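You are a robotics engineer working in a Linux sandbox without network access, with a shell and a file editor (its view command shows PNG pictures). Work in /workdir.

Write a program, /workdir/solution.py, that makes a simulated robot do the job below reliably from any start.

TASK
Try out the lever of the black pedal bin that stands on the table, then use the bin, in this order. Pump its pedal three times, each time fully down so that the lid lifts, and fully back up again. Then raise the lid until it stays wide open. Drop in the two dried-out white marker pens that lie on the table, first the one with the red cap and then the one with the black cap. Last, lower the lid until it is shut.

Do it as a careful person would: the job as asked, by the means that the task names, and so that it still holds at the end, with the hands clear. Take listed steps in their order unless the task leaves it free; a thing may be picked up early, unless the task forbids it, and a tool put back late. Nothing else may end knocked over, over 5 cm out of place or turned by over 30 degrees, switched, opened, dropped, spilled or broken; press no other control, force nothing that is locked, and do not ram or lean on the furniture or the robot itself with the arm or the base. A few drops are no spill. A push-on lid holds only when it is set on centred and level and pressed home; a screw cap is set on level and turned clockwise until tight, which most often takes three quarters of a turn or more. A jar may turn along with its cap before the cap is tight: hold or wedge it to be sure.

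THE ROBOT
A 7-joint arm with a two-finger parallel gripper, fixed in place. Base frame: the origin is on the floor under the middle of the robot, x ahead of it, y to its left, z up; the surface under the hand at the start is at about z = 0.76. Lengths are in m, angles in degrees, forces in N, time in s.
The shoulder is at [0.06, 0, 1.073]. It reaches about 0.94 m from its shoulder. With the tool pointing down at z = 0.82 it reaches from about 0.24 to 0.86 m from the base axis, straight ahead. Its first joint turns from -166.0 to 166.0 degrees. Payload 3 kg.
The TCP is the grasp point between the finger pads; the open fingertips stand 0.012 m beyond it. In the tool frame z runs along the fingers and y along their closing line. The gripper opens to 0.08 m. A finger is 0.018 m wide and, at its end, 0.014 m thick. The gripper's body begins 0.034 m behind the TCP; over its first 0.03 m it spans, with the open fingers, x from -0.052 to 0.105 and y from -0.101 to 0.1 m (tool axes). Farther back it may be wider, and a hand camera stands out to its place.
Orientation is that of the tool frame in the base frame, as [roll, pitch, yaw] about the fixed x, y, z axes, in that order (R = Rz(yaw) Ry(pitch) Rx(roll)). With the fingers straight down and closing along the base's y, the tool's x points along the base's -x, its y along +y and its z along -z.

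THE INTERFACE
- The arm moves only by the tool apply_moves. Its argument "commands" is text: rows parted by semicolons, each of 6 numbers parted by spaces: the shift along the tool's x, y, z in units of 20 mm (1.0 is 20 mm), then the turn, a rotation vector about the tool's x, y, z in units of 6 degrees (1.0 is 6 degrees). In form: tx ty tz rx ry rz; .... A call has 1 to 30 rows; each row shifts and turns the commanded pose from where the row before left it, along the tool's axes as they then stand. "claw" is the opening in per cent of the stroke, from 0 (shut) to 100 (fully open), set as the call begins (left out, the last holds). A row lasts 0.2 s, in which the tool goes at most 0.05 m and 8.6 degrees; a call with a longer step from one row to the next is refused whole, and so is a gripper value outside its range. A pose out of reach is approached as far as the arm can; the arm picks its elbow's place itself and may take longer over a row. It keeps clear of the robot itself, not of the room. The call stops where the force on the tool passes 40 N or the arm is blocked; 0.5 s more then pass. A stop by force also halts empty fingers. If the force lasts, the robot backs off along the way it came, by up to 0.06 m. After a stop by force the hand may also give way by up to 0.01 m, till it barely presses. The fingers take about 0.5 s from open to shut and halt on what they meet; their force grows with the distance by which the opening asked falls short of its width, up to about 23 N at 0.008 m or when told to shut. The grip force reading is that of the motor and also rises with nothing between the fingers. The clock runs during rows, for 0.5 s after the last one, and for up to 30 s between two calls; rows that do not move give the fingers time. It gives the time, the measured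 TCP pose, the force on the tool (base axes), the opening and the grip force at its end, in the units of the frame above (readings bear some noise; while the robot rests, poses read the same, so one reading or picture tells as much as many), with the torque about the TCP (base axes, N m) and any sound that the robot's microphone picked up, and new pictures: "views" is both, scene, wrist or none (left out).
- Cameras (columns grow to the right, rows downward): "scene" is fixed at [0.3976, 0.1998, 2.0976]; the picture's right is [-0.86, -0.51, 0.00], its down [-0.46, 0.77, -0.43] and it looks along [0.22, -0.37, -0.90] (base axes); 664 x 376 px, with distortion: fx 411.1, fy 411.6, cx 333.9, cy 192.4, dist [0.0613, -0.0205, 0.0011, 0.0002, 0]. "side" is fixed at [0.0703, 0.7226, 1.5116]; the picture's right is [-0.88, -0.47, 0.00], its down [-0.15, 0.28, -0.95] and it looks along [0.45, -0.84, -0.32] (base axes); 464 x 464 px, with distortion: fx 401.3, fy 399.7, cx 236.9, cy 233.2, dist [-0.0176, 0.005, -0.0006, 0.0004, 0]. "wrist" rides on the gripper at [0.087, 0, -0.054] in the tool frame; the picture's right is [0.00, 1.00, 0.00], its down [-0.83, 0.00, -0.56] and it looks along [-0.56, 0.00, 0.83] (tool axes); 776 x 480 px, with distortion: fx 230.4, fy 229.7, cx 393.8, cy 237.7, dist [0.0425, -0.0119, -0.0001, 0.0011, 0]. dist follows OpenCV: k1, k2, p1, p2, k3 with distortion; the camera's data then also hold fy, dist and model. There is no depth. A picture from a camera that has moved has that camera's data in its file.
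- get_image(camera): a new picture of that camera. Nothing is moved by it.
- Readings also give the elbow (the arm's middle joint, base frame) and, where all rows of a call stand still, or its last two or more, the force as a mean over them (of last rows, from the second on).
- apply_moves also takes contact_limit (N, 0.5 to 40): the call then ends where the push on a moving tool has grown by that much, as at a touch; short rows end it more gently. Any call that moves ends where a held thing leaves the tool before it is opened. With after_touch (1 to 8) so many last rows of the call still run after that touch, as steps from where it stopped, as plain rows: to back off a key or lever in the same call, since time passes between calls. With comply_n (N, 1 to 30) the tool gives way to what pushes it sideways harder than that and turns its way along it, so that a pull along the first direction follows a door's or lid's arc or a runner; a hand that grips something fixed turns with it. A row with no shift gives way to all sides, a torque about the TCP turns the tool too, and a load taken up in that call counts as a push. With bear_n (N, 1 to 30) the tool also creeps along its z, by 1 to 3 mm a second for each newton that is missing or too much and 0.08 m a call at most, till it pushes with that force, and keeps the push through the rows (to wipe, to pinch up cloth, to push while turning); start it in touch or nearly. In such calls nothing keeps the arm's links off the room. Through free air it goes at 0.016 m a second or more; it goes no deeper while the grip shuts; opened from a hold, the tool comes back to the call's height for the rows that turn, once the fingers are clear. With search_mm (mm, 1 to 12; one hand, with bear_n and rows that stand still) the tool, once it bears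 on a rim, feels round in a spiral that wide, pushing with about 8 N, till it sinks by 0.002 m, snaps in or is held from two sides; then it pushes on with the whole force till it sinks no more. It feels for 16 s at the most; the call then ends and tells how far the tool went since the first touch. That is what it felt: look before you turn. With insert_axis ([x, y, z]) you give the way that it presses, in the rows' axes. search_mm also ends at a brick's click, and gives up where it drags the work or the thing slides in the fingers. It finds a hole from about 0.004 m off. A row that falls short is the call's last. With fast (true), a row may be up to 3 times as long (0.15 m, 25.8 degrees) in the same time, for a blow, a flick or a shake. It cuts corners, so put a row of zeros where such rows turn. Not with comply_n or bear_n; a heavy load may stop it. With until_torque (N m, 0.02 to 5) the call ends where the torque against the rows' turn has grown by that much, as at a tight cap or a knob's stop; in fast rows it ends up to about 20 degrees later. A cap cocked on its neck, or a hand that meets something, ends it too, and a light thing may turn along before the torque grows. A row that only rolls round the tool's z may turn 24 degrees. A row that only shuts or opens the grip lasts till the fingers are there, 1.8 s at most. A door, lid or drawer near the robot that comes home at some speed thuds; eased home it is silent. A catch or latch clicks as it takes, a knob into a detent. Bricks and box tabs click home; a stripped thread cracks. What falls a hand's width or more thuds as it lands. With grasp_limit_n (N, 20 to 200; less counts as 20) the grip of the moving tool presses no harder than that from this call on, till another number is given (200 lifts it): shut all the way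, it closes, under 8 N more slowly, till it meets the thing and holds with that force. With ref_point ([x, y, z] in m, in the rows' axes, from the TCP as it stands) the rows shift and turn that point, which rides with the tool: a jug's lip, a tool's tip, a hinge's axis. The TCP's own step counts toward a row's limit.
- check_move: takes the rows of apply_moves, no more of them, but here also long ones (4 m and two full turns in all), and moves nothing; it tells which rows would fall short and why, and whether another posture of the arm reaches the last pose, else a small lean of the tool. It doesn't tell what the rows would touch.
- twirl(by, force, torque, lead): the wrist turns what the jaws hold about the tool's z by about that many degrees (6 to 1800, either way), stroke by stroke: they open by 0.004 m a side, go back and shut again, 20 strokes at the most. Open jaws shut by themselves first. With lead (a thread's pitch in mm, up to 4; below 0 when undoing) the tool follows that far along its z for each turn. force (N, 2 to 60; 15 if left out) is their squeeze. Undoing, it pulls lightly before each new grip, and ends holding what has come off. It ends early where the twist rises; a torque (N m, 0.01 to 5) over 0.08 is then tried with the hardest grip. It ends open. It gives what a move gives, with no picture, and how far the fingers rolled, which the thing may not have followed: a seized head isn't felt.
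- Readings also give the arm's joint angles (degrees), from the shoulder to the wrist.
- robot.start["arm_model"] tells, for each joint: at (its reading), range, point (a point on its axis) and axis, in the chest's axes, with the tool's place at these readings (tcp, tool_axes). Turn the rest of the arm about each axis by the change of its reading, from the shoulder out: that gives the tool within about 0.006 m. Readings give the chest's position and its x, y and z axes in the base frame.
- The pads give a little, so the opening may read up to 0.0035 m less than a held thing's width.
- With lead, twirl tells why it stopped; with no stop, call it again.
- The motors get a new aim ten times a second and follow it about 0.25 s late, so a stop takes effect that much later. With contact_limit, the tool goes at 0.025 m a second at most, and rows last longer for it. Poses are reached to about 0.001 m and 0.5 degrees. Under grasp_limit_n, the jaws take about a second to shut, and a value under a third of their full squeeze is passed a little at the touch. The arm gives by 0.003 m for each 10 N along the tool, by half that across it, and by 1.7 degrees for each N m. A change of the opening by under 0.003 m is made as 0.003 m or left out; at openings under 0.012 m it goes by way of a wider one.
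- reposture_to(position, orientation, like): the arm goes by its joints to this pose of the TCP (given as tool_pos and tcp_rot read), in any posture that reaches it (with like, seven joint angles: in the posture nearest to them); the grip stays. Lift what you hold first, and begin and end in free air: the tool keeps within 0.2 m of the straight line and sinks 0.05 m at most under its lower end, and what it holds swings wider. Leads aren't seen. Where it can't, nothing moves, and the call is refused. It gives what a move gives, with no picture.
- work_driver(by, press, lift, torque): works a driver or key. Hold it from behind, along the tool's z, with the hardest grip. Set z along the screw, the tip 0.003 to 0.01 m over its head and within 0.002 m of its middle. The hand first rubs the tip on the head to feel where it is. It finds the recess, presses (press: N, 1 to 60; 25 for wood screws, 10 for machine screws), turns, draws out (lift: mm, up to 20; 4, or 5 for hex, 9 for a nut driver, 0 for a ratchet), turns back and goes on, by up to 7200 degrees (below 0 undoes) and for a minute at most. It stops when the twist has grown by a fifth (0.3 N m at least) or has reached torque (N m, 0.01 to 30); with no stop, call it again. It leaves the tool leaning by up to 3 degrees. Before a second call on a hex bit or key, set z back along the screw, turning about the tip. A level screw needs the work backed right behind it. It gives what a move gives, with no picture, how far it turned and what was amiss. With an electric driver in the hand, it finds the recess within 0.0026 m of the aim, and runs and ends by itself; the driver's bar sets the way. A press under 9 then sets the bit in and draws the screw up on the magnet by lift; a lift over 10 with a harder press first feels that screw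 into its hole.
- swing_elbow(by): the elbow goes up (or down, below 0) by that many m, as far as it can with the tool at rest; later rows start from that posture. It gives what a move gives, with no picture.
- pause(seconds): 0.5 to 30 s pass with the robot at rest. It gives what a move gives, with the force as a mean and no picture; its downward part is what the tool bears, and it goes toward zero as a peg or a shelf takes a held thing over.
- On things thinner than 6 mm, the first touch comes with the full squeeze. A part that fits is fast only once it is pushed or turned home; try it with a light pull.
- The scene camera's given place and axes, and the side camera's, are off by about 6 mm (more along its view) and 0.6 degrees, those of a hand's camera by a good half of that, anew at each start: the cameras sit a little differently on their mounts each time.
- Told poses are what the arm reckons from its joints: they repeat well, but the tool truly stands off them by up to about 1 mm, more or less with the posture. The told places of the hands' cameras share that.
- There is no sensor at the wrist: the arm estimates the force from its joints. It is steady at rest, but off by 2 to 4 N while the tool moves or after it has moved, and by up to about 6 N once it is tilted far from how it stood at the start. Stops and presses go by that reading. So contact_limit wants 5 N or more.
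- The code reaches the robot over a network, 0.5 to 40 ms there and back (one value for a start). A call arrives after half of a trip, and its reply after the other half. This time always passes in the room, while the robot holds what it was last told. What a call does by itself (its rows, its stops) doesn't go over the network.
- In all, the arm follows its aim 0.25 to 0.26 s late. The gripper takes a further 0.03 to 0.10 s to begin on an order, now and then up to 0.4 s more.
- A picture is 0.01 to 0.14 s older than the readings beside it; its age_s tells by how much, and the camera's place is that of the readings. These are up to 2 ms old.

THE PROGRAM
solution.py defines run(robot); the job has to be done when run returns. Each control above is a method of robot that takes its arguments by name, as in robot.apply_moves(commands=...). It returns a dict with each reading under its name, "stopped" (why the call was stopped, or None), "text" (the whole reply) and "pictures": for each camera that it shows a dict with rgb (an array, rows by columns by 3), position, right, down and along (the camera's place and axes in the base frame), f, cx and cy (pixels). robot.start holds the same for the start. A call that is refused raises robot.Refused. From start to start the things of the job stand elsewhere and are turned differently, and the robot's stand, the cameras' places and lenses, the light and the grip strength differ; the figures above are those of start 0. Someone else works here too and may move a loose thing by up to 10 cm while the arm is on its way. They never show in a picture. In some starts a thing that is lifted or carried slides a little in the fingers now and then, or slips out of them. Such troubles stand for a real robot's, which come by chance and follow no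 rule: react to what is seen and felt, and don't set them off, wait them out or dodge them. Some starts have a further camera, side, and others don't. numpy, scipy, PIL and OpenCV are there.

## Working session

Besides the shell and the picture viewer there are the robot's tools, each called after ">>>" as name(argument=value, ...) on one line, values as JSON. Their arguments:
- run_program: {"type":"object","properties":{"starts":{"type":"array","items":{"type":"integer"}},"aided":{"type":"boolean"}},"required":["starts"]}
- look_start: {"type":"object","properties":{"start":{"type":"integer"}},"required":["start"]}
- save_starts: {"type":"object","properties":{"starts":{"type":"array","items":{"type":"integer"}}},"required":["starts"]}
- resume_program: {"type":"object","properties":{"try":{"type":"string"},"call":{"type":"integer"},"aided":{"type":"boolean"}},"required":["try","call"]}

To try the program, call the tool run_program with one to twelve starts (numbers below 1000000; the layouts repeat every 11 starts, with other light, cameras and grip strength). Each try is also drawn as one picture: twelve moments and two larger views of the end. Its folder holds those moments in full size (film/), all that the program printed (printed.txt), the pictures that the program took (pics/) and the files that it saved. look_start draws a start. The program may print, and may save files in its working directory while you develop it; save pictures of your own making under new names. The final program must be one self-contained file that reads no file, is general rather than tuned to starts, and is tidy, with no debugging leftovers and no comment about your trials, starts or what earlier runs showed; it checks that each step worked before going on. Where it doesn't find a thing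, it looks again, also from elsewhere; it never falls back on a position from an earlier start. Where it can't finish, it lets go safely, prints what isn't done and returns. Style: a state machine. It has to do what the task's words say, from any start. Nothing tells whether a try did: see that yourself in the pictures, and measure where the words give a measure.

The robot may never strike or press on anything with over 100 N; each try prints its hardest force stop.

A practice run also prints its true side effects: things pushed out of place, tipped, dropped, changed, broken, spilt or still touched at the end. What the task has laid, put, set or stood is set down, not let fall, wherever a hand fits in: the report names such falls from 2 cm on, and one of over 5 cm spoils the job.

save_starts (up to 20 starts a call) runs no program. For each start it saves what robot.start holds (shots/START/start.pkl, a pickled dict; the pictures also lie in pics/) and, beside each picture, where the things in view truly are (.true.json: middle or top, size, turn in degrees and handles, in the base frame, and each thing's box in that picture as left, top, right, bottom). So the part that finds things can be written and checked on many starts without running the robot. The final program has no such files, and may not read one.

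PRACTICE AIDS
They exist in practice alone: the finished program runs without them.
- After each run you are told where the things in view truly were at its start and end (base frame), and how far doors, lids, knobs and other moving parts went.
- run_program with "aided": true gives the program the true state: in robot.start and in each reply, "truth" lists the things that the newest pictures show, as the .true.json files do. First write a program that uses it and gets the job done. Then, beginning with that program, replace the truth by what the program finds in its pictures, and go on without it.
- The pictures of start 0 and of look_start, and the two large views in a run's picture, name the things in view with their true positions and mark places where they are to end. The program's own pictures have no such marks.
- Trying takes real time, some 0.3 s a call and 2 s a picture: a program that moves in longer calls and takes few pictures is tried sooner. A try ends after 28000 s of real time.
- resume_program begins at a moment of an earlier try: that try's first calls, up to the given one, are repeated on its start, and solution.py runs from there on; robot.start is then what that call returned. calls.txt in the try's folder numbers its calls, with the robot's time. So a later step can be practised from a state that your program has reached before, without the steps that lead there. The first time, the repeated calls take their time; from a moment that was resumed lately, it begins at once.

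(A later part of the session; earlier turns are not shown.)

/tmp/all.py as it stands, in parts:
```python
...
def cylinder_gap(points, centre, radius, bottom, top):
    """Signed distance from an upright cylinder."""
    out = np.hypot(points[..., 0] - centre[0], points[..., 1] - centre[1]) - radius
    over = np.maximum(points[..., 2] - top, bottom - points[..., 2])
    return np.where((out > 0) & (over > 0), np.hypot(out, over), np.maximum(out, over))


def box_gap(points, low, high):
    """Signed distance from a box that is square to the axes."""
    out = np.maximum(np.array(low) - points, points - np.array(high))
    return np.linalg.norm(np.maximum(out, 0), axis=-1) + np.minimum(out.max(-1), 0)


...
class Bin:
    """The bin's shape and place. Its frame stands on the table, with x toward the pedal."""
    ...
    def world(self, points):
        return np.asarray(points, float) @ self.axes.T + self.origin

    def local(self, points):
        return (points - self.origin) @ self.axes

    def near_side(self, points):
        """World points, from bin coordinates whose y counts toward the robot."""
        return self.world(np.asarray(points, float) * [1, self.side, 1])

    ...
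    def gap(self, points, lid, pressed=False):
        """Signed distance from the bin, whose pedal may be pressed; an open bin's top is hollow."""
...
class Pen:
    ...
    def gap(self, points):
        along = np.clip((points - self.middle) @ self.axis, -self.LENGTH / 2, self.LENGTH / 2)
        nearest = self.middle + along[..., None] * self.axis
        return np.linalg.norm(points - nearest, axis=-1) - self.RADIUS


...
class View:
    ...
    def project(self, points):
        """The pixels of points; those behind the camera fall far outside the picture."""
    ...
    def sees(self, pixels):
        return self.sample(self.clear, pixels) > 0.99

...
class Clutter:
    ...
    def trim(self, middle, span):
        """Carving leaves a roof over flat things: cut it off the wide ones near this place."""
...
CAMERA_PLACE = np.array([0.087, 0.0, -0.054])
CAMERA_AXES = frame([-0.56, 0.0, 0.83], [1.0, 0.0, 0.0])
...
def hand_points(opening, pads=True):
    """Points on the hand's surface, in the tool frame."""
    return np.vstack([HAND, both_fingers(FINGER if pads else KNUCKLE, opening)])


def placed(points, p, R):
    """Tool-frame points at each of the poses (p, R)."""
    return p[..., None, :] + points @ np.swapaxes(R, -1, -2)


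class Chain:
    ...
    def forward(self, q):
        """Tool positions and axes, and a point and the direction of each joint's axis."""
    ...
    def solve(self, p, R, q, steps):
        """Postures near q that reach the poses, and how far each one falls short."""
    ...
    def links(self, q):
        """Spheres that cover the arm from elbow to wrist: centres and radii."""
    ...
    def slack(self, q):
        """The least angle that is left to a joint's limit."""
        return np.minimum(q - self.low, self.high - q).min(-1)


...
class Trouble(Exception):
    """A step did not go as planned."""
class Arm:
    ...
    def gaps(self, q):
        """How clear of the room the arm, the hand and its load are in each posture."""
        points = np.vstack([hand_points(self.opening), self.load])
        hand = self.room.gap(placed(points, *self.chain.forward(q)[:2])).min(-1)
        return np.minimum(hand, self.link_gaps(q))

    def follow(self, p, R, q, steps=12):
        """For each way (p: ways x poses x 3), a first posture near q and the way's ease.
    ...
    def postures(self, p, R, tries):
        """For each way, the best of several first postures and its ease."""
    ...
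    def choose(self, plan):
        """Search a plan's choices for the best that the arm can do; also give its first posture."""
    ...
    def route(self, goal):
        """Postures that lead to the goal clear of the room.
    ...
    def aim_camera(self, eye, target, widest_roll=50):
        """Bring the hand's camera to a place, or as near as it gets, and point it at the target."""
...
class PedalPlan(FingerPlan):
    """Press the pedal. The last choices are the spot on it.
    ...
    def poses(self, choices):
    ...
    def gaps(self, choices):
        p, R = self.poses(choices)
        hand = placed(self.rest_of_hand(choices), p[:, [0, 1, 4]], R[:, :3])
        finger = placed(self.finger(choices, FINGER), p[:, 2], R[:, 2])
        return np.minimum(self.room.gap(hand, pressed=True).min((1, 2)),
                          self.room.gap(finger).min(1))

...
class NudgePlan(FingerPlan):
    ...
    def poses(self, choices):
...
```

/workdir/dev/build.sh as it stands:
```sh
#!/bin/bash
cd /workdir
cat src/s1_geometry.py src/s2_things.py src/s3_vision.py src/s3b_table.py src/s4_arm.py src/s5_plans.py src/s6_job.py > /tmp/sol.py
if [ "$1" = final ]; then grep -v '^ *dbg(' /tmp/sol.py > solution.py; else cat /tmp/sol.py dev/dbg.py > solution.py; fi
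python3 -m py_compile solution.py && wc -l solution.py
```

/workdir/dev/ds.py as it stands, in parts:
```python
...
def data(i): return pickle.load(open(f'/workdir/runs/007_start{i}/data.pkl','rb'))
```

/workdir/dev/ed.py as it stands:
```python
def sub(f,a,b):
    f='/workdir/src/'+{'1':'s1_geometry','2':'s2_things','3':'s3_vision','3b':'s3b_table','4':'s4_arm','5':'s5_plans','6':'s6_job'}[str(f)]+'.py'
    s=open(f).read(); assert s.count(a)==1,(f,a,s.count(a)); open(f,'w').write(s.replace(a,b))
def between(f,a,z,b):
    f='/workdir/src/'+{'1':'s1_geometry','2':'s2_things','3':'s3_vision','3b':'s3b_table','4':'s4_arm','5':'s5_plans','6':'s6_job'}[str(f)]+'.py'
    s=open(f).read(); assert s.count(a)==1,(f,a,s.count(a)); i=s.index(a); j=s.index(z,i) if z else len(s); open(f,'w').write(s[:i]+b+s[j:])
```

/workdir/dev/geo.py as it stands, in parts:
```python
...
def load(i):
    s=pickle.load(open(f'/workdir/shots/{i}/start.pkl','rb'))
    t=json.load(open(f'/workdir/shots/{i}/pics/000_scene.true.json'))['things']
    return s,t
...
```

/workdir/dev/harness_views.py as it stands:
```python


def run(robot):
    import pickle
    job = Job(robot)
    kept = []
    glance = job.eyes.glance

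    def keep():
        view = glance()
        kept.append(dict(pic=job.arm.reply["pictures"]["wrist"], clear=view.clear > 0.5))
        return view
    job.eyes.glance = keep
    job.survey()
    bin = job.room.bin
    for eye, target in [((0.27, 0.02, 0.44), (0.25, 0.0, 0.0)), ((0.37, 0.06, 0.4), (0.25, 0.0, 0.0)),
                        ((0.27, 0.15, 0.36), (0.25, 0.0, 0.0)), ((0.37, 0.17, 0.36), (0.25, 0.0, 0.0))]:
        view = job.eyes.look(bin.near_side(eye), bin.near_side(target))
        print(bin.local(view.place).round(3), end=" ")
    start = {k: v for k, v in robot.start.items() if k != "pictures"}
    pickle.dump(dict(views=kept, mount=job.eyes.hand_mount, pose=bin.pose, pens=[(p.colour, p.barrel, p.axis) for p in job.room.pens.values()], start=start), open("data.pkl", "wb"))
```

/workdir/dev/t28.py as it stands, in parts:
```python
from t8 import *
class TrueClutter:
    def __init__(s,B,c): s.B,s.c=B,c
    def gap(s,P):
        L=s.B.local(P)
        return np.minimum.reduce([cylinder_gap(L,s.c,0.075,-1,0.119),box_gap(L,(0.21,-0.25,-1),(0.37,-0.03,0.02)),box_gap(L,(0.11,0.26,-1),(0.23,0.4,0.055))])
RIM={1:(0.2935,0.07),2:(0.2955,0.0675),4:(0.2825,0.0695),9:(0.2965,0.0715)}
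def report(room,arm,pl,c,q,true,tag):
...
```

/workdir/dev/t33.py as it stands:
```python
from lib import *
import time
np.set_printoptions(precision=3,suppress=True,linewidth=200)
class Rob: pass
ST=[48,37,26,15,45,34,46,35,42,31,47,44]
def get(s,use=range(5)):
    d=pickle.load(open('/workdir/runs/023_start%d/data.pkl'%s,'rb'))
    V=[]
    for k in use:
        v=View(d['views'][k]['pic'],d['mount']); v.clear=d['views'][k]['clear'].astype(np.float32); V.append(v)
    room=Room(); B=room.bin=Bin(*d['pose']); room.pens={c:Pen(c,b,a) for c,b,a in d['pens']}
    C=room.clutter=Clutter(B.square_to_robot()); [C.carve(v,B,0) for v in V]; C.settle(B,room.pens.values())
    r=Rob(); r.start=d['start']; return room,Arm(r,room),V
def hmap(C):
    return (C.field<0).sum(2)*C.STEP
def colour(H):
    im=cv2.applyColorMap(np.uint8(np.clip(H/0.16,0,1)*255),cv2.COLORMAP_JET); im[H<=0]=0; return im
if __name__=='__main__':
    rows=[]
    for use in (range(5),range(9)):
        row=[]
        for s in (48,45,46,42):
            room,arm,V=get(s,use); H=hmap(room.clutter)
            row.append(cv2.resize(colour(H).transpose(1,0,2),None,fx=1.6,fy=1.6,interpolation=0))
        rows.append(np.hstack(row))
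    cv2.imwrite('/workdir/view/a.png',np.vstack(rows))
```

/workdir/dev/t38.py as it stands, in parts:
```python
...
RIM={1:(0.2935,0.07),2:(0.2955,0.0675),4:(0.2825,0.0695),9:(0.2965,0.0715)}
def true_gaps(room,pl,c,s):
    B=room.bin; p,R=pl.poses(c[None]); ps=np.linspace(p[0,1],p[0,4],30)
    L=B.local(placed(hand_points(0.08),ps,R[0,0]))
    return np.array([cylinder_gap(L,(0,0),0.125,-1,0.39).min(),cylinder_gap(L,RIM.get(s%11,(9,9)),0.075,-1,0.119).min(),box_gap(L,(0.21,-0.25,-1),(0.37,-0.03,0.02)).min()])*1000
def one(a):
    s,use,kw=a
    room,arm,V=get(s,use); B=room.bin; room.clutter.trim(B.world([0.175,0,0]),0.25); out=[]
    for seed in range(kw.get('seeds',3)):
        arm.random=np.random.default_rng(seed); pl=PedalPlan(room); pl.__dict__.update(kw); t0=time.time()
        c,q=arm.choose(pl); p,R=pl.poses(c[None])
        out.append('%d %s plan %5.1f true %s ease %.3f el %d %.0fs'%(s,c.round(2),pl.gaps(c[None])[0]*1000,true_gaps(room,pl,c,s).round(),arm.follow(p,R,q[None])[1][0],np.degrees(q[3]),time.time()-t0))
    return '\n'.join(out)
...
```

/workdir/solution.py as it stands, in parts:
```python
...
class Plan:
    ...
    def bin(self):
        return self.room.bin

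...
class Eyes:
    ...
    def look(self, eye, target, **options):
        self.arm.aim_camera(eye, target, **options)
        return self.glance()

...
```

```bash
cd /workdir/dev; cat > t39.py <<'EOF'
from t38 import *
CH={4:[0.22,0.251,0.221,-0.395,0.167,-0.017],2:[0.233,0.269,0.221,-0.847,0.167,-0.024],1:[0.245,0.229,0.229,-1,0.167,-0.021],9:[0.287,0.173,0.199,-1,0.167,-0.01]}
for s in (48,37,45,46,42):
  for use in (range(5),range(9)):
    room,arm,V=get(s,use); B=room.bin; room.clutter.trim(B.world([0.175,0,0]),0.25); c=np.array(CH[s%11]); pl=PedalPlan(room); p,R=pl.poses(c[None])
    P=placed(hand_points(0.08),p[0,4],R[0,0]); g=room.clutter.gap(P)
    q,e=arm.postures(p,R,60)
    qq=arm.chain.solve(p[:,4],R[:,4],q,20)[0]; cs,rs=arm.chain.links(qq)
    print(s,len(V),'plan %.1f'%(pl.gaps(c[None])[0]*1000),'true',true_gaps(room,pl,c,s).round(),'q',np.degrees(q[0]).round(),e,'slack %.2f %.2f'%(arm.chain.slack(q)[0],arm.chain.slack(qq)[0]),'links',((room.gap(cs)-rs)[0]*1000).round())
    for k in np.argsort(g)[:2]: print('     ',hand_points(0.08)[k],B.local(P[k]),'seen %.3f'%(g[k]))
print(np.degrees(arm.chain.low),np.degrees(arm.chain.high))
EOF
python3 t39.py
```

```text
48 5 plan -6.5 true [12. 11. 23.] q [ -3.  59. -51.  53.  28.  69.  84.] [-0.013] slack 0.44 0.11 links [ 38. 127.  92. 101. 100.  58.  23.  37.  43.  52.  37.]
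      [ 0.113 -0.013 -0.069] [ 0.293 -0.017  0.071] seen -0.006
      [ 0.099 -0.013 -0.048] [ 0.275 -0.024  0.055] seen 0.000
48 9 plan -6.5 true [12. 11. 23.] q [-19.  50. -17.  54.  -3.  66.  95.] [-0.019] slack 0.42 0.14 links [126. 178. 162. 133. 119.  57.  14.  31.  43.  52.  32.]
      [ 0.113 -0.013 -0.069] [ 0.293 -0.017  0.071] seen -0.006
      [ 0.099 -0.013 -0.048] [ 0.275 -0.024  0.055] seen 0.000
37 5 plan -5.6 true [12. 11. 23.] q [-10.  53. -34.  56.  12.  66.  89.] [-0.014] slack 0.48 0.19 links [136. 177. 152. 130. 116.  59.  19.  33.  43.  52.  35.]
      [ 0.113 -0.013 -0.069] [ 0.293 -0.017  0.071] seen -0.006
      [ 0.099 -0.013 -0.048] [ 0.275 -0.024  0.055] seen -0.001
37 9 plan -5.6 true [12. 11. 23.] q [-19.  49. -17.  56.  -4.  66.  95.] [-0.018] slack 0.42 0.20 links [175. 177. 171. 133. 121.  59.  14.  31.  43.  52.  32.]
      [ 0.113 -0.013 -0.069] [ 0.293 -0.017  0.071] seen -0.006
      [ 0.099 -0.013 -0.048] [ 0.275 -0.024  0.055] seen -0.001
45 5 plan -4.9 true [16. 17. 20.] q [ 42.  57. -46.  52.  21.  71.  88.] [-0.01] slack 0.43 0.17 links [ 41. 163. 115. 114. 111.  60.  23.  39.  49.  59.  40.]
      [ 0.113 -0.013 -0.069] [ 0.294 -0.022  0.068] seen -0.005
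      [ 0.091 -0.013 -0.084] [ 0.277 -0.023  0.088] seen 0.007
45 9 plan -4.9 true [16. 17. 20.] q [ 35.  53. -30.  53.   7.  70.  93.] [-0.014] slack 0.44 0.18 links [154. 179. 158. 132. 118.  60.  19.  35.  49.  59.  37.]
      [ 0.113 -0.013 -0.069] [ 0.294 -0.022  0.068] seen -0.005
      [ 0.091 -0.013 -0.084] [ 0.277 -0.023  0.088] seen -0.003
46 5 plan -5.2 true [15. 15. 23.] q [ -5.  57. -47.  55.  23.  67.  84.] [-0.01] slack 0.47 0.13 links [ 40. 131.  99. 110. 112.  61.  25.  40.  46.  55.  40.]
      [ 0.113 -0.013 -0.069] [ 0.293 -0.023  0.069] seen -0.005
      [ 0.091 -0.013 -0.084] [ 0.276 -0.023  0.089] seen 0.008
46 9 plan -5.2 true [15. 15. 23.] q [-20.  49. -17.  56.  -4.  64.  94.] [-0.017] slack 0.43 0.15 links [123. 178. 154. 128. 121.  59.  16.  33.  46.  55.  34.]
      [ 0.113 -0.013 -0.069] [ 0.293 -0.023  0.069] seen -0.005
      [ 0.091 -0.013 -0.084] [ 0.276 -0.023  0.089] seen 0.008
42 5 plan -6.7 true [15. 15. 21.] q [ 34.  52. -28.  53.   3.  73.  95.] [-0.007] slack 0.42 0.21 links [136. 179. 156. 134. 124.  66.  25.  41.  56.  68.  44.]
      [ 0.113 -0.013 -0.069] [ 0.296 -0.018  0.063] seen -0.007
      [ 0.099 -0.013 -0.048] [ 0.277 -0.024  0.048] seen 0.005
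42 9 plan -6.7 true [15. 15. 21.] q [ 29.  50. -17.  53.  -6.  73.  98.] [-0.012] slack 0.37 0.21 links [171. 180. 172. 124. 128.  65.  21.  37.  56.  68.  42.]
      [ 0.113 -0.013 -0.069] [ 0.296 -0.018  0.063] seen -0.007
      [ 0.099  0.013 -0.048] [ 0.282 -0.049  0.051] seen -0.004
[-164.  -99. -164.   28. -164.  -33. -209.] [164.  99. 164. 174. 164. 179. 119.]
```

```bash
cd /workdir/dev; cat > e8.py <<'EOF'
from ed import *
between(4,'''    def choose(self, plan):
''','''    def route(self, goal):''','''    def choose(self, plan):
        """Search a plan's choices for the best that the arm can do; also give its first posture.

        Many choices are improved side by side by random steps, and the poorest drop out by and by.
        """
        low, high = np.array(plan.LIMITS).T
        choices = self.random.uniform(low, high, (plan.SAMPLES, len(low)))
        merits = np.concatenate([plan.merits(some) for some in np.array_split(choices, 8)])
        best = np.argsort(-merits)[:200]
        choices = choices[best]
        q, ease = self.postures(*plan.poses(choices), tries=6)
        totals = merits[best] + ease
        for kept, reach in np.geomspace((100, 0.2), (5, 0.02), plan.ROUNDS):
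            best = np.argsort(-totals)[:int(kept)]
            choices, q, totals = choices[best], q[best], totals[best]
            parents = np.tile(np.arange(len(best)), 200 // len(best))
            noise = self.random.normal(0, reach, (len(parents), len(low) + 7))
            noise *= (self.random.random(noise.shape) < 0.6) * self.random.random((len(noise), 1))
            varied = np.clip(choices[parents] + noise[:, 7:] * (high - low), low, high)
            varied_q, ease = self.follow(*plan.poses(varied), q[parents] + 3 * noise[:, :7])
            for k, *child, total in zip(parents, varied, varied_q, plan.merits(varied) + ease):
                if total > totals[k]:
                    choices[k], q[k], totals[k] = *child, total
        best = np.argmax(totals)
        if not np.isfinite(totals[best]):
            raise Trouble(f"the arm can't reach {plan.GOAL}")
        return choices[best], q[best]

''')
EOF
python3 e8.py
python3 - <<'EOF'
s=open('/workdir/dev/t38.py').read()
s=s.replace("out=[]\n    for seed","out=[]\n    if kw.get('true'): room.clutter=TrueClutter(B,RIM[s%11])\n    for seed")
s=s.replace("def true_gaps","""class TrueClutter:
    def __init__(s,B,c): s.B,s.c=B,c
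    def gap(s,P):
        L=s.B.local(P)
        return np.minimum.reduce([cylinder_gap(L,s.c,0.078,-1,0.125),box_gap(L,(0.21,-0.25,-1),(0.37,-0.03,0.035)),box_gap(L,(0.11,0.26,-1),(0.23,0.4,0.055))])
def true_gaps""").replace("Pool(4)","Pool(2)")
open('/workdir/dev/t38.py','w').write(s)
EOF
python3 t38.py 'range(5)' 'dict(seeds=4,true=1,st=[48,37,45,46,42,31])'; python3 -c "
from t33 import *
for s in ST: 
    d=pickle.load(open('/workdir/runs/023_start%d/data.pkl'%s,'rb')); print(s,Bin(*d['pose']).local(np.zeros(3)))"
```

```text
48 [ 0.23  0.27  0.23 -0.18  0.16 -0.02] plan   8.8 true [11. 12. 24.] ease -0.016 el 55 5s
48 [ 0.3   0.13  0.12 -0.26  0.16  0.01] plan   2.4 true [ 3.  5. 29.] ease -0.010 el 52 5s
48 [0.3  0.16 0.52 0.55 0.16 0.04] plan  -4.5 true [-4. -1. 51.] ease -0.002 el 102 5s
48 [ 0.28  0.14  0.12 -0.13  0.17  0.01] plan   2.1 true [ 5.  5. 30.] ease -0.009 el 52 5s
37 [ 0.29  0.17  0.17 -0.61  0.16 -0.  ] plan   3.8 true [ 4.  7. 31.] ease -0.012 el 53 5s
37 [ 0.31  0.1   0.1  -0.17  0.16  0.01] plan   0.7 true [ 1.  4. 27.] ease -0.009 el 52 5s
37 [ 0.3   0.16  0.16 -0.53  0.16  0.  ] plan   3.8 true [ 5.  7. 30.] ease -0.012 el 53 5s
37 [0.32 0.18 0.51 0.28 0.16 0.04] plan  -4.6 true [-5. -2. 51.] ease -0.002 el 103 5s
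45 [ 0.27  0.14  0.18 -0.73  0.16 -0.  ] plan   7.6 true [ 8. 11. 26.] ease -0.010 el 50 6s
45 [ 0.27  0.21  0.22 -0.57  0.16 -0.02] plan  12.7 true [13. 16. 23.] ease -0.014 el 52 6s
45 [ 0.31  0.05  0.07 -0.69  0.17  0.02] plan   4.4 true [ 4.  8. 25.] ease -0.005 el 49 5s
45 [ 0.26  0.24  0.22 -0.79  0.17 -0.02] plan  15.0 true [15. 18. 23.] ease -0.016 el 53 5s
46 [0.4  0.17 0.54 0.22 0.16 0.03] plan  -0.9 true [-1.  3. 45.] ease -0.002 el 102 6s
46 [0.4  0.22 0.51 0.02 0.16 0.03] plan  -0.0 true [ 0.  3. 47.] ease -0.002 el 105 6s
46 [0.4  0.2  0.49 0.72 0.16 0.04] plan   0.9 true [ 1.  4. 49.] ease -0.002 el 104 5s
46 [0.4  0.15 0.54 0.35 0.16 0.04] plan  -0.3 true [-0.  3. 45.] ease -0.002 el 100 5s
42 [ 0.28  0.17  0.2  -0.74  0.17 -0.01] plan  13.4 true [14. 17. 21.] ease -0.011 el 51 5s
42 [ 0.27  0.16  0.24 -0.16  0.16 -0.01] plan   9.6 true [10. 13. 24.] ease -0.012 el 52 5s
42 [ 0.29  0.11  0.18 -0.25  0.16 -0.  ] plan   7.9 true [ 8. 11. 27.] ease -0.009 el 51 5s
42 [ 0.25  0.19  0.24 -0.8   0.16 -0.02] plan  13.7 true [14. 17. 21.] ease -0.012 el 52 5s
31 [ 0.3   0.16  0.19 -0.25  0.16 -0.01] plan  12.5 true [12. 16. 24.] ease -0.011 el 51 5s
31 [ 0.28  0.2   0.2  -0.43  0.17 -0.01] plan  13.7 true [14. 17. 23.] ease -0.013 el 54 5s
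31 [ 0.31  0.12  0.17 -0.46  0.16 -0.  ] plan   8.7 true [ 9. 12. 27.] ease -0.010 el 52 5s
31 [ 0.26  0.21  0.22 -0.84  0.16 -0.02] plan  14.0 true [14. 22. 23.] ease -0.014 el 52 5s
48 [-0.009  0.801 -0.76 ]
37 [-0.007  0.8   -0.76 ]
26 [-0.008  0.799 -0.76 ]
15 [-0.006  0.799 -0.76 ]
45 [ 0.005  0.801 -0.76 ]
34 [ 0.004  0.799 -0.76 ]
46 [ 0.008  0.801 -0.76 ]
35 [ 0.005  0.802 -0.76 ]
42 [ 0.014  0.8   -0.76 ]
31 [ 0.008  0.798 -0.76 ]
47 [ 0.003  0.794 -0.76 ]
44 [ 0.053  0.755 -0.76 ]
```

```bash
cd /workdir/dev; cat > t40.py <<'EOF'
from t33 import *
room,arm,V=get(48); B=room.bin
def fake(goal):
    p,R=(v[0] for v in arm.chain.forward(goal[None])[:2]); eye=p+R@CAMERA_PLACE; cam=R@CAMERA_AXES
    v=V[3]; v.told_place=eye-v.told_axes@v.mount[:3]*0; v.told_axes=np.array([R@np.array(a) for a in ([0,1,0],[-0.83,0,-0.56],[-0.56,0,0.83])]).T
    px=v.project(B.world([[0.29,-0.01,0.12],[0.2,0.07,0.12],[0.37,0.07,0.12],[0.29,-0.12,0],[0.15,0,0.04]]))
    print('  eye',B.local(eye),'q',np.degrees(goal).round(),'px',px.round().astype(int).tolist(),v.sees(px))
arm.travel=fake
for eye,t in [((0.2,-0.03,0.5),(0.25,0,0)),((0.2,-0.03,0.5),(0.25,-0.2,0)),((0.27,-0.02,0.45),(0.27,-0.2,0)),((0.3,0,0.4),(0.27,-0.15,0)),((0.3,0,0.4),(0.27,0,0)),((0.22,0.0,0.45),(0.3,-0.1,0)),((0.22,0.0,0.45),(0.4,0,0))]:
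  for roll in (50,175):
    print(eye,t,roll,end='')
    try: arm.aim_camera(B.near_side(eye),B.near_side(t),widest_roll=roll)
    except Trouble as e: print(e)
EOF
python3 t40.py
```

```text
(0.2, -0.03, 0.5) (0.25, 0, 0) 50  eye [0.17  0.113 0.466] q [-23.  43.  -2.  44. -18. 102. -43.] px [[388, 280], [408, 209], [454, 304], [354, 275], [366, 196]] [ True  True  True  True  True]
(0.2, -0.03, 0.5) (0.25, 0, 0) 175  eye [ 0.2  -0.03  0.5 ] q [ -23.   34.   -4.   61.  -22.   70. -115.] px [[368, 256], [440, 259], [362, 320], [343, 207], [431, 208]] [ True  True  True  True  True]
(0.2, -0.03, 0.5) (0.25, -0.2, 0) 50  eye [0.17  0.113 0.466] q [-29.  42.   2.  43. -14.  93. -17.] px [[461, 215], [451, 135], [544, 209], [426, 225], [403, 145]] [ True  True  True  True  True]
(0.2, -0.03, 0.5) (0.25, -0.2, 0) 175  eye [ 0.2  -0.03  0.5 ] q [-26.  32.  -0.  72. -43.  47. -91.] px [[429, 329], [517, 336], [426, 412], [403, 276], [497, 275]] [ True False  True  True  True]
(0.27, -0.02, 0.45) (0.27, -0.2, 0) 50  eye [0.227 0.122 0.425] q [-23.  40.   0.  54. -20.  84. -11.] px [[449, 211], [439, 115], [545, 210], [421, 222], [395, 130]] [ True  True  True  True  True]
(0.27, -0.02, 0.45) (0.27, -0.2, 0) 175  eye [ 0.27 -0.02  0.45] q [-24.  38.   5.  71. -59.  49. -80.] px [[446, 325], [554, 336], [440, 431], [409, 273], [520, 272]] [ True False False  True  True]
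(0.3, 0, 0.4) (0.27, -0.15, 0) 50  eye [0.267 0.094 0.389] q [-20.  51.   8.  45. -41.  88. -25.] px [[441, 236], [477, 129], [541, 283], [409, 242], [428, 136]] [ True  True  True  True  True]
(0.3, 0, 0.4) (0.27, -0.15, 0) 175  eye [ 0.3 -0.   0.4] q [-15.  56.  -1.  45. -50.  74. -69.] px [[458, 279], [571, 237], [502, 392], [402, 254], [507, 200]] [ True  True False  True  True]
(0.3, 0, 0.4) (0.27, 0, 0) 50  eye [0.251 0.141 0.384] q [-17.  51.  -8.  41. -10. 101. -18.] px [[380, 279], [366, 185], [472, 283], [360, 286], [332, 193]] [ True  True  True  True  True]
(0.3, 0, 0.4) (0.27, 0, 0) 175  eye [ 0.3 -0.   0.4] q [-17.  38.   1.  71. -39.  64. -99.] px [[380, 236], [478, 243], [367, 332], [341, 189], [454, 191]] [ True  True  True  True  True]
(0.22, 0.0, 0.45) (0.3, -0.1, 0) 50  eye [0.196 0.096 0.433] q [-23.  40.   1.  54. -21.  85. -36.] px [[419, 240], [446, 156], [495, 271], [383, 237], [397, 145]] [ True  True  True  True  True]
(0.22, 0.0, 0.45) (0.3, -0.1, 0) 175  eye [ 0.22 -0.    0.45] q [-26.  40.   8.  60. -38.  69. -77.] px [[428, 264], [516, 233], [454, 341], [387, 229], [478, 185]] [ True  True  True  True  True]
(0.22, 0.0, 0.45) (0.4, 0, 0) 50  eye [0.196 0.096 0.433] q [-27.  41.   5.  49. -10.  93. -48.] px [[356, 214], [385, 128], [425, 244], [318, 209], [334, 108]] [ True  True  True  True  True]
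(0.22, 0.0, 0.45) (0.4, 0, 0) 175  eye [ 0.22 -0.    0.45] q [-21.  36.  -3.  61. -12.  69. -95.] px [[409, 200], [499, 175], [424, 271], [369, 159], [471, 117]] [ True  True  True  True  True]
```

```bash
cd /workdir; python3 - <<'EOF'
s=open('/workdir/dev/harness_views.py').read()
i=s.index('    for eye, target in'); j=s.index('        print(')
s=s[:i]+'''    for eye, target in [((0.2, -0.02, 0.5), (0.35, 0.0, 0.0)), ((0.3, 0.0, 0.4), (0.35, 0.0, 0.0)),
                        ((0.24, 0.08, 0.42), (0.35, 0.05, 0.0)), ((0.25, -0.06, 0.45), (0.35, 0.0, 0.0))]:
        view = job.eyes.look(bin.near_side(eye), bin.near_side(target), widest_roll=175)
'''+s[j:]
open('/workdir/dev/harness_views.py','w').write(s)
EOF
dev/build.sh final; cat dev/harness_views.py >> solution.py
```

```text
1654 solution.py
```

>>> run_program(starts=[48,37,26,15,45,34,46,35,42,31,47,44])

```text
start 48: the program ran to its end; ended at 43 s after 25 calls; force stops 0; side effects: none; picture: runs/024_start48/film.png
truly, at the start (base frame, m): pedal middle [0.677, -0.454, 0.799], turned to -0.0 degrees (shut 0.0, open 6.0); pedal bin lid middle [0.572, -0.559, 1.123], turned to -0.0 degrees (shut 0.0, open 94.0); marker pen middle [0.17, -0.557, 0.769], turned -11.0 degrees; pedal bin middle [0.571, -0.56, 0.932], turned 135.0 degrees; marker pen middle [0.187, -0.344, 0.769], turned -100.0 degrees
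truly, at the end (base frame, m): pedal middle [0.677, -0.454, 0.799], turned to -0.0 degrees (shut 0.0, open 6.0); pedal bin lid middle [0.572, -0.559, 1.123], turned to -0.0 degrees (shut 0.0, open 94.0); marker pen middle [0.17, -0.557, 0.769], turned -11.0 degrees; pedal bin middle [0.571, -0.56, 0.932], turned 135.0 degrees; marker pen middle [0.187, -0.344, 0.769], turned -100.0 degrees; spare tub middle [0.721, -0.311, 0.819], turned -135.0 degrees; kitchen scale middle [0.898, -0.474, 0.769], turned 45.0 degrees; kitchen scale tare button middle [0.998, -0.496, 0.779], slid to -0.0 (shut 0.0, open 0.002); press stud middle [0.544, -0.431, 0.762], turned -135.0 degrees
truly, parts that move: pedal turns from 0 (shut) to 6 (open) degrees: -0 at the start, -0 to -0 on the way, -0 at the end; pedal bin lid turns from 0 (shut) to 94 (open) degrees: -0 at the start, -0 to -0 on the way, -0 at the end; iron heat dial turns from 0 (shut) to 270 (open) degrees: 0 at the start, 0 to 0 on the way, 0 at the end; kitchen scale tare button slides from 0 (shut) to 2 (open) mm: -0 at the start, -0 to -0 on the way, -0 at the end
[ 0.199 -0.018  0.497] [0.299 0.001 0.397] [0.241 0.081 0.417] [ 0.248 -0.058  0.447]

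start 37: the program ran to its end; ended at 44 s after 25 calls; force stops 0; side effects: none; picture: runs/024_start37/film.png
truly, at the start (base frame, m): pedal middle [0.677, -0.454, 0.799], turned to -0.0 degrees (shut 0.0, open 6.0); pedal bin lid middle [0.572, -0.559, 1.123], turned to -0.0 degrees (shut 0.0, open 94.0); marker pen middle [0.17, -0.557, 0.769], turned -11.0 degrees; pedal bin middle [0.571, -0.56, 0.932], turned 135.0 degrees; marker pen middle [0.187, -0.344, 0.769], turned -100.0 degrees
truly, at the end (base frame, m): pedal middle [0.677, -0.454, 0.799], turned to -0.0 degrees (shut 0.0, open 6.0); pedal bin lid middle [0.572, -0.559, 1.123], turned to -0.0 degrees (shut 0.0, open 94.0); marker pen middle [0.17, -0.557, 0.769], turned -11.0 degrees; pedal bin middle [0.571, -0.56, 0.932], turned 135.0 degrees; marker pen middle [0.187, -0.344, 0.769], turned -100.0 degrees; spare tub middle [0.721, -0.311, 0.819], turned -135.0 degrees; kitchen scale middle [0.898, -0.474, 0.769], turned 45.0 degrees; kitchen scale tare button middle [0.998, -0.495, 0.779], slid to -0.0 (shut 0.0, open 0.002); press stud middle [0.544, -0.431, 0.762], turned -135.0 degrees
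truly, parts that move: pedal turns from 0 (shut) to 6 (open) degrees: -0 at the start, -0 to -0 on the way, -0 at the end; pedal bin lid turns from 0 (shut) to 94 (open) degrees: -0 at the start, -0 to -0 on the way, -0 at the end; iron heat dial turns from 0 (shut) to 270 (open) degrees: 0 at the start, 0 to 0 on the way, 0 at the end; kitchen scale tare button slides from 0 (shut) to 2 (open) mm: -0 at the start, -0 to -0 on the way, -0 at the end
[ 0.199 -0.021  0.498] [ 0.298 -0.     0.398] [0.238 0.08  0.418] [ 0.25  -0.061  0.448]

start 26: the program ran to its end; ended at 42 s after 25 calls; force stops 0; side effects: none; picture: runs/024_start26/film.png
truly, at the start (base frame, m): pedal middle [0.677, -0.454, 0.799], turned to -0.0 degrees (shut 0.0, open 6.0); pedal bin lid middle [0.572, -0.559, 1.123], turned to -0.0 degrees (shut 0.0, open 94.0); marker pen middle [0.17, -0.557, 0.769], turned -11.0 degrees; pedal bin middle [0.571, -0.56, 0.932], turned 135.0 degrees; marker pen middle [0.187, -0.344, 0.769], turned -100.0 degrees
truly, at the end (base frame, m): pedal middle [0.677, -0.454, 0.799], turned to -0.0 degrees (shut 0.0, open 6.0); pedal bin lid middle [0.572, -0.559, 1.123], turned to -0.0 degrees (shut 0.0, open 94.0); marker pen middle [0.17, -0.557, 0.769], turned -11.0 degrees; pedal bin middle [0.571, -0.56, 0.932], turned 135.0 degrees; marker pen middle [0.187, -0.344, 0.769], turned -100.0 degrees; spare tub middle [0.721, -0.311, 0.819], turned -135.0 degrees; kitchen scale middle [0.898, -0.474, 0.769], turned 45.0 degrees; kitchen scale tare button middle [0.998, -0.495, 0.779], slid to -0.0 (shut 0.0, open 0.002); press stud middle [0.544, -0.431, 0.762], turned -135.0 degrees
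truly, parts that move: pedal turns from 0 (shut) to 6 (open) degrees: -0 at the start, -0 to -0 on the way, -0 at the end; pedal bin lid turns from 0 (shut) to 94 (open) degrees: -0 at the start, -0 to -0 on the way, -0 at the end; iron heat dial turns from 0 (shut) to 270 (open) degrees: 0 at the start, 0 to 0 on the way, 0 at the end; kitchen scale tare button slides from 0 (shut) to 2 (open) mm: -0 at the start, -0 to -0 on the way, -0 at the end
[ 0.199 -0.017  0.494] [0.299 0.004 0.394] [0.241 0.084 0.414] [ 0.248 -0.056  0.444]

start 15: the program ran to its end; ended at 43 s after 25 calls; force stops 0; side effects: none; picture: runs/024_start15/film.png
truly, at the start (base frame, m): pedal middle [0.677, -0.454, 0.799], turned to -0.0 degrees (shut 0.0, open 6.0); pedal bin lid middle [0.572, -0.559, 1.123], turned to -0.0 degrees (shut 0.0, open 94.0); marker pen middle [0.17, -0.557, 0.769], turned -11.0 degrees; pedal bin middle [0.571, -0.56, 0.932], turned 135.0 degrees; marker pen middle [0.187, -0.344, 0.769], turned -100.0 degrees
truly, at the end (base frame, m): pedal middle [0.677, -0.454, 0.799], turned to -0.0 degrees (shut 0.0, open 6.0); pedal bin lid middle [0.572, -0.559, 1.123], turned to -0.0 degrees (shut 0.0, open 94.0); marker pen middle [0.17, -0.557, 0.769], turned -11.0 degrees; pedal bin middle [0.571, -0.56, 0.932], turned 135.0 degrees; marker pen middle [0.187, -0.344, 0.769], turned -100.0 degrees; spare tub middle [0.721, -0.311, 0.819], turned -135.0 degrees; kitchen scale middle [0.898, -0.474, 0.769], turned 45.0 degrees; kitchen scale tare button middle [0.998, -0.496, 0.779], slid to -0.0 (shut 0.0, open 0.002); press stud middle [0.544, -0.431, 0.762], turned -135.0 degrees
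truly, parts that move: pedal turns from 0 (shut) to 6 (open) degrees: -0 at the start, -0 to -0 on the way, -0 at the end; pedal bin lid turns from 0 (shut) to 94 (open) degrees: -0 at the start, -0 to -0 on the way, -0 at the end; iron heat dial turns from 0 (shut) to 270 (open) degrees: 0 at the start, 0 to 0 on the way, 0 at the end; kitchen scale tare button slides from 0 (shut) to 2 (open) mm: -0 at the start, -0 to -0 on the way, -0 at the end
[ 0.197 -0.02   0.507] [0.298 0.001 0.408] [0.238 0.081 0.427] [ 0.248 -0.06   0.457]

start 45: the program ran to its end; ended at 44 s after 26 calls; force stops 0; side effects: none; picture: runs/024_start45/film.png
truly, at the start (base frame, m): pedal middle [0.8, 0.148, 0.799], turned to -0.0 degrees (shut 0.0, open 6.0); pedal bin lid middle [0.8, -0.001, 1.123], turned to -0.0 degrees (shut 0.0, open 94.0); marker pen middle [0.634, -0.277, 0.769], turned 110.0 degrees; pedal bin middle [0.8, -0.002, 0.932], turned 180.0 degrees; marker pen middle [0.399, -0.074, 0.769], turned -145.0 degrees
truly, at the end (base frame, m): pedal middle [0.8, 0.148, 0.799], turned to -0.0 degrees (shut 0.0, open 6.0); pedal bin lid middle [0.8, -0.001, 1.123], turned to -0.0 degrees (shut 0.0, open 94.0); marker pen middle [0.634, -0.277, 0.769], turned 110.0 degrees; pedal bin middle [0.8, -0.002, 0.932], turned 180.0 degrees; marker pen middle [0.399, -0.074, 0.769], turned -145.0 degrees; spare tub middle [0.73, 0.29, 0.819], turned -90.0 degrees; kitchen scale middle [0.97, 0.3, 0.769], turned 90.0 degrees; kitchen scale tare button middle [1.056, 0.355, 0.779], slid to -0.0 (shut 0.0, open 0.002); press stud middle [0.689, 0.07, 0.762], turned -90.0 degrees
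truly, parts that move: pedal turns from 0 (shut) to 6 (open) degrees: -0 at the start, -0 to -0 on the way, -0 at the end; pedal bin lid turns from 0 (shut) to 94 (open) degrees: -0 at the start, -0 to -0 on the way, -0 at the end; iron heat dial turns from 0 (shut) to 270 (open) degrees: 0 at the start, 0 to 0 on the way, 0 at the end; kitchen scale tare button slides from 0 (shut) to 2 (open) mm: -0 at the start, -0 to -0 on the way, -0 at the end
[ 0.201 -0.023  0.5  ] [ 0.3   -0.002  0.4  ] [0.24  0.079 0.419] [ 0.25  -0.062  0.449]

start 34: the program ran to its end; ended at 45 s after 28 calls; force stops 0; side effects: none; picture: runs/024_start34/film.png
truly, at the start (base frame, m): pedal middle [0.8, 0.148, 0.799], turned to -0.0 degrees (shut 0.0, open 6.0); pedal bin lid middle [0.8, -0.001, 1.123], turned to -0.0 degrees (shut 0.0, open 94.0); marker pen middle [0.634, -0.277, 0.769], turned 110.0 degrees; pedal bin middle [0.8, -0.002, 0.932], turned 180.0 degrees; marker pen middle [0.399, -0.074, 0.769], turned -145.0 degrees
truly, at the end (base frame, m): pedal middle [0.8, 0.148, 0.799], turned to -0.0 degrees (shut 0.0, open 6.0); pedal bin lid middle [0.8, -0.001, 1.123], turned to -0.0 degrees (shut 0.0, open 94.0); marker pen middle [0.634, -0.277, 0.769], turned 110.0 degrees; pedal bin middle [0.8, -0.002, 0.932], turned 180.0 degrees; marker pen middle [0.399, -0.074, 0.769], turned -145.0 degrees; spare tub middle [0.73, 0.29, 0.819], turned -90.0 degrees; kitchen scale middle [0.97, 0.3, 0.769], turned 90.0 degrees; kitchen scale tare button middle [1.056, 0.355, 0.779], slid to -0.0 (shut 0.0, open 0.002); press stud middle [0.689, 0.07, 0.762], turned -90.0 degrees
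truly, parts that move: pedal turns from 0 (shut) to 6 (open) degrees: -0 at the start, -0 to -0 on the way, -0 at the end; pedal bin lid turns from 0 (shut) to 94 (open) degrees: -0 at the start, -0 to -0 on the way, -0 at the end; iron heat dial turns from 0 (shut) to 270 (open) degrees: 0 at the start, 0 to 0 on the way, 0 at the end; kitchen scale tare button slides from 0 (shut) to 2 (open) mm: -0 at the start, -0 to -0 on the way, -0 at the end
[ 0.198 -0.02   0.501] [0.298 0.001 0.401] [0.237 0.081 0.421] [ 0.248 -0.06   0.45 ]

start 46: the program ran to its end; ended at 45 s after 25 calls; force stops 0; side effects: none; picture: runs/024_start46/film.png
truly, at the start (base frame, m): pedal middle [0.668, -0.464, 0.799], turned to -0.0 degrees (shut 0.0, open 6.0); pedal bin lid middle [0.562, -0.569, 1.123], turned to -0.0 degrees (shut 0.0, open 94.0); marker pen middle [0.18, -0.532, 0.769], turned 165.0 degrees; pedal bin middle [0.562, -0.57, 0.932], turned 135.0 degrees; marker pen middle [0.269, -0.328, 0.769], turned 90.0 degrees
truly, at the end (base frame, m): pedal middle [0.668, -0.464, 0.799], turned to -0.0 degrees (shut 0.0, open 6.0); pedal bin lid middle [0.562, -0.569, 1.123], turned to -0.0 degrees (shut 0.0, open 94.0); marker pen middle [0.18, -0.532, 0.769], turned 165.0 degrees; pedal bin middle [0.562, -0.57, 0.932], turned 135.0 degrees; marker pen middle [0.269, -0.328, 0.769], turned 90.0 degrees; spare tub middle [0.721, -0.311, 0.819], turned -135.0 degrees; kitchen scale middle [0.898, -0.474, 0.769], turned 45.0 degrees; kitchen scale tare button middle [0.998, -0.495, 0.779], slid to -0.0 (shut 0.0, open 0.002); press stud middle [0.534, -0.44, 0.762], turned -135.0 degrees
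truly, parts that move: pedal turns from 0 (shut) to 6 (open) degrees: -0 at the start, -0 to -0 on the way, -0 at the end; pedal bin lid turns from 0 (shut) to 94 (open) degrees: -0 at the start, -0 to -0 on the way, -0 at the end; iron heat dial turns from 0 (shut) to 270 (open) degrees: 0 at the start, 0 to 0 on the way, 0 at the end; kitchen scale tare button slides from 0 (shut) to 2 (open) mm: -0 at the start, -0 to -0 on the way, -0 at the end
[ 0.202 -0.021  0.495] [ 0.301 -0.001  0.394] [0.242 0.078 0.415] [ 0.252 -0.06   0.444]

start 35: the program ran to its end; ended at 43 s after 25 calls; force stops 0; side effects: none; picture: runs/024_start35/film.png
truly, at the start (base frame, m): pedal middle [0.668, -0.464, 0.799], turned to -0.0 degrees (shut 0.0, open 6.0); pedal bin lid middle [0.562, -0.569, 1.123], turned to -0.0 degrees (shut 0.0, open 94.0); marker pen middle [0.18, -0.532, 0.769], turned 165.0 degrees; pedal bin middle [0.561, -0.57, 0.932], turned 135.0 degrees; marker pen middle [0.269, -0.328, 0.769], turned 90.0 degrees
truly, at the end (base frame, m): pedal middle [0.668, -0.464, 0.799], turned to -0.0 degrees (shut 0.0, open 6.0); pedal bin lid middle [0.562, -0.569, 1.123], turned to -0.0 degrees (shut 0.0, open 94.0); marker pen middle [0.18, -0.532, 0.769], turned 165.0 degrees; pedal bin middle [0.561, -0.57, 0.932], turned 135.0 degrees; marker pen middle [0.269, -0.328, 0.769], turned 90.0 degrees; spare tub middle [0.721, -0.311, 0.819], turned -135.0 degrees; kitchen scale middle [0.898, -0.474, 0.769], turned 45.0 degrees; kitchen scale tare button middle [0.998, -0.496, 0.779], slid to -0.0 (shut 0.0, open 0.002); press stud middle [0.534, -0.441, 0.762], turned -135.0 degrees
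truly, parts that move: pedal turns from 0 (shut) to 6 (open) degrees: -0 at the start, -0 to -0 on the way, -0 at the end; pedal bin lid turns from 0 (shut) to 94 (open) degrees: -0 at the start, -0 to -0 on the way, -0 at the end; kitchen scale tare button slides from 0 (shut) to 2 (open) mm: -0 at the start, -0 to -0 on the way, -0 at the end; iron heat dial turns from 0 (shut) to 270 (open) degrees: 0 at the start, 0 to 0 on the way, 0 at the end
[ 0.203 -0.019  0.501] [ 0.304 -0.001  0.401] [0.243 0.078 0.421] [ 0.254 -0.06   0.451]

start 42: the program ran to its end; ended at 47 s after 28 calls; force stops 0; side effects: none; picture: runs/024_start42/film.png
truly, at the start (base frame, m): pedal middle [0.8, 0.143, 0.799], turned to -0.0 degrees (shut 0.0, open 6.0); pedal bin lid middle [0.8, -0.006, 1.123], turned to -0.0 degrees (shut 0.0, open 94.0); marker pen middle [0.615, -0.247, 0.769], turned 107.0 degrees; pedal bin middle [0.8, -0.007, 0.932], turned -180.0 degrees; marker pen middle [0.383, -0.089, 0.769], turned -55.0 degrees
truly, at the end (base frame, m): pedal middle [0.8, 0.143, 0.799], turned to -0.0 degrees (shut 0.0, open 6.0); pedal bin lid middle [0.8, -0.006, 1.123], turned to -0.0 degrees (shut 0.0, open 94.0); marker pen middle [0.615, -0.247, 0.769], turned 107.0 degrees; pedal bin middle [0.8, -0.007, 0.932], turned -180.0 degrees; marker pen middle [0.383, -0.089, 0.769], turned -55.0 degrees; spare tub middle [0.73, 0.29, 0.819], turned -90.0 degrees; kitchen scale middle [0.97, 0.3, 0.769], turned 90.0 degrees; kitchen scale tare button middle [1.056, 0.355, 0.779], slid to -0.0 (shut 0.0, open 0.002); press stud middle [0.689, 0.066, 0.762], turned -90.0 degrees
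truly, parts that move: pedal turns from 0 (shut) to 6 (open) degrees: -0 at the start, -0 to -0 on the way, -0 at the end; pedal bin lid turns from 0 (shut) to 94 (open) degrees: -0 at the start, -0 to -0 on the way, -0 at the end; iron heat dial turns from 0 (shut) to 270 (open) degrees: 0 at the start, 0 to 0 on the way, 0 at the end; kitchen scale tare button slides from 0 (shut) to 2 (open) mm: -0 at the start, -0 to -0 on the way, -0 at the end
[ 0.198 -0.018  0.495] [0.298 0.002 0.394] [0.24  0.082 0.415] [ 0.247 -0.058  0.445]

start 31: the program ran to its end; ended at 43 s after 24 calls; force stops 0; side effects: none; picture: runs/024_start31/film.png
truly, at the start (base frame, m): pedal middle [0.8, 0.143, 0.799], turned to -0.0 degrees (shut 0.0, open 6.0); pedal bin lid middle [0.8, -0.006, 1.123], turned to -0.0 degrees (shut 0.0, open 94.0); marker pen middle [0.615, -0.247, 0.769], turned 107.0 degrees; pedal bin middle [0.8, -0.007, 0.932], turned 180.0 degrees; marker pen middle [0.383, -0.089, 0.769], turned -56.0 degrees
truly, at the end (base frame, m): pedal middle [0.8, 0.143, 0.799], turned to -0.0 degrees (shut 0.0, open 6.0); pedal bin lid middle [0.8, -0.006, 1.123], turned to -0.0 degrees (shut 0.0, open 94.0); marker pen middle [0.615, -0.247, 0.769], turned 107.0 degrees; pedal bin middle [0.8, -0.007, 0.932], turned 180.0 degrees; marker pen middle [0.383, -0.089, 0.769], turned -56.0 degrees; spare tub middle [0.73, 0.29, 0.819], turned -90.0 degrees; kitchen scale middle [0.97, 0.3, 0.769], turned 90.0 degrees; kitchen scale tare button middle [1.056, 0.355, 0.779], slid to -0.0 (shut 0.0, open 0.002); press stud middle [0.689, 0.066, 0.762], turned -90.0 degrees
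truly, parts that move: pedal turns from 0 (shut) to 6 (open) degrees: -0 at the start, -0 to -0 on the way, -0 at the end; pedal bin lid turns from 0 (shut) to 94 (open) degrees: -0 at the start, -0 to -0 on the way, -0 at the end; iron heat dial turns from 0 (shut) to 270 (open) degrees: 0 at the start, 0 to 0 on the way, 0 at the end; kitchen scale tare button slides from 0 (shut) to 2 (open) mm: -0 at the start, -0 to -0 on the way, -0 at the end
[ 0.202 -0.018  0.503] [0.302 0.002 0.402] [0.243 0.081 0.423] [ 0.251 -0.058  0.453]

start 47: the program ran to its end; ended at 46 s after 26 calls; force stops 0; side effects: none; picture: runs/024_start47/film.png
truly, at the start (base frame, m): pedal middle [0.668, -0.455, 0.799], turned to -0.0 degrees (shut 0.0, open 6.0); pedal bin lid middle [0.562, -0.561, 1.123], turned to -0.0 degrees (shut 0.0, open 94.0); marker pen middle [0.332, -0.368, 0.769], turned -67.0 degrees; pedal bin middle [0.561, -0.561, 0.932], turned 135.0 degrees; marker pen middle [0.364, -0.291, 0.769], turned 135.0 degrees
truly, at the end (base frame, m): pedal middle [0.668, -0.455, 0.799], turned to -0.0 degrees (shut 0.0, open 6.0); pedal bin lid middle [0.562, -0.561, 1.123], turned to -0.0 degrees (shut 0.0, open 94.0); marker pen middle [0.332, -0.368, 0.769], turned -67.0 degrees; pedal bin middle [0.561, -0.561, 0.932], turned 135.0 degrees; marker pen middle [0.364, -0.291, 0.769], turned 135.0 degrees; spare tub middle [0.792, -0.311, 0.819], turned -135.0 degrees; kitchen scale middle [0.969, -0.474, 0.769], turned 45.0 degrees; press stud middle [0.534, -0.432, 0.762], turned -135.0 degrees
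truly, parts that move: pedal turns from 0 (shut) to 6 (open) degrees: -0 at the start, -0 to -0 on the way, -0 at the end; pedal bin lid turns from 0 (shut) to 94 (open) degrees: -0 at the start, -0 to -0 on the way, -0 at the end; iron heat dial turns from 0 (shut) to 270 (open) degrees: 0 at the start, 0 to 0 on the way, 0 at the end; kitchen scale tare button slides from 0 (shut) to 2 (open) mm: -0 at the start, -0 to -0 on the way, -0 at the end
[ 0.198 -0.019  0.501] [0.299 0.001 0.401] [0.239 0.083 0.421] [ 0.248 -0.06   0.451]

start 44: the program ran to its end; ended at 45 s after 27 calls; force stops 0; side effects: none; picture: runs/024_start44/film.png
truly, at the start (base frame, m): pedal middle [0.754, 0.1, 0.799], turned to -0.0 degrees (shut 0.0, open 6.0); pedal bin lid middle [0.754, -0.049, 1.123], turned to -0.0 degrees (shut 0.0, open 94.0); marker pen middle [0.588, -0.134, 0.769], turned -104.0 degrees; pedal bin middle [0.754, -0.05, 0.932], turned -180.0 degrees; marker pen middle [0.411, -0.084, 0.769], turned -135.0 degrees
truly, at the end (base frame, m): pedal middle [0.754, 0.1, 0.799], turned to -0.0 degrees (shut 0.0, open 6.0); pedal bin lid middle [0.754, -0.049, 1.123], turned to -0.0 degrees (shut 0.0, open 94.0); marker pen middle [0.588, -0.134, 0.769], turned -104.0 degrees; pedal bin middle [0.754, -0.05, 0.932], turned -180.0 degrees; marker pen middle [0.411, -0.084, 0.769], turned -135.0 degrees; spare tub middle [0.73, 0.29, 0.819], turned -90.0 degrees; kitchen scale middle [0.97, 0.3, 0.769], turned 90.0 degrees
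truly, parts that move: pedal turns from 0 (shut) to 6 (open) degrees: -0 at the start, -0 to -0 on the way, -0 at the end; pedal bin lid turns from 0 (shut) to 94 (open) degrees: -0 at the start, -0 to -0 on the way, -0 at the end; iron heat dial turns from 0 (shut) to 270 (open) degrees: 0 at the start, 0 to 0 on the way, 0 at the end; kitchen scale tare button slides from 0 (shut) to 2 (open) mm: -0 at the start, -0 to -0 on the way, -0 at the end
[ 0.2   -0.016  0.492] [0.298 0.003 0.392] [0.242 0.084 0.413] [ 0.249 -0.055  0.442]
```

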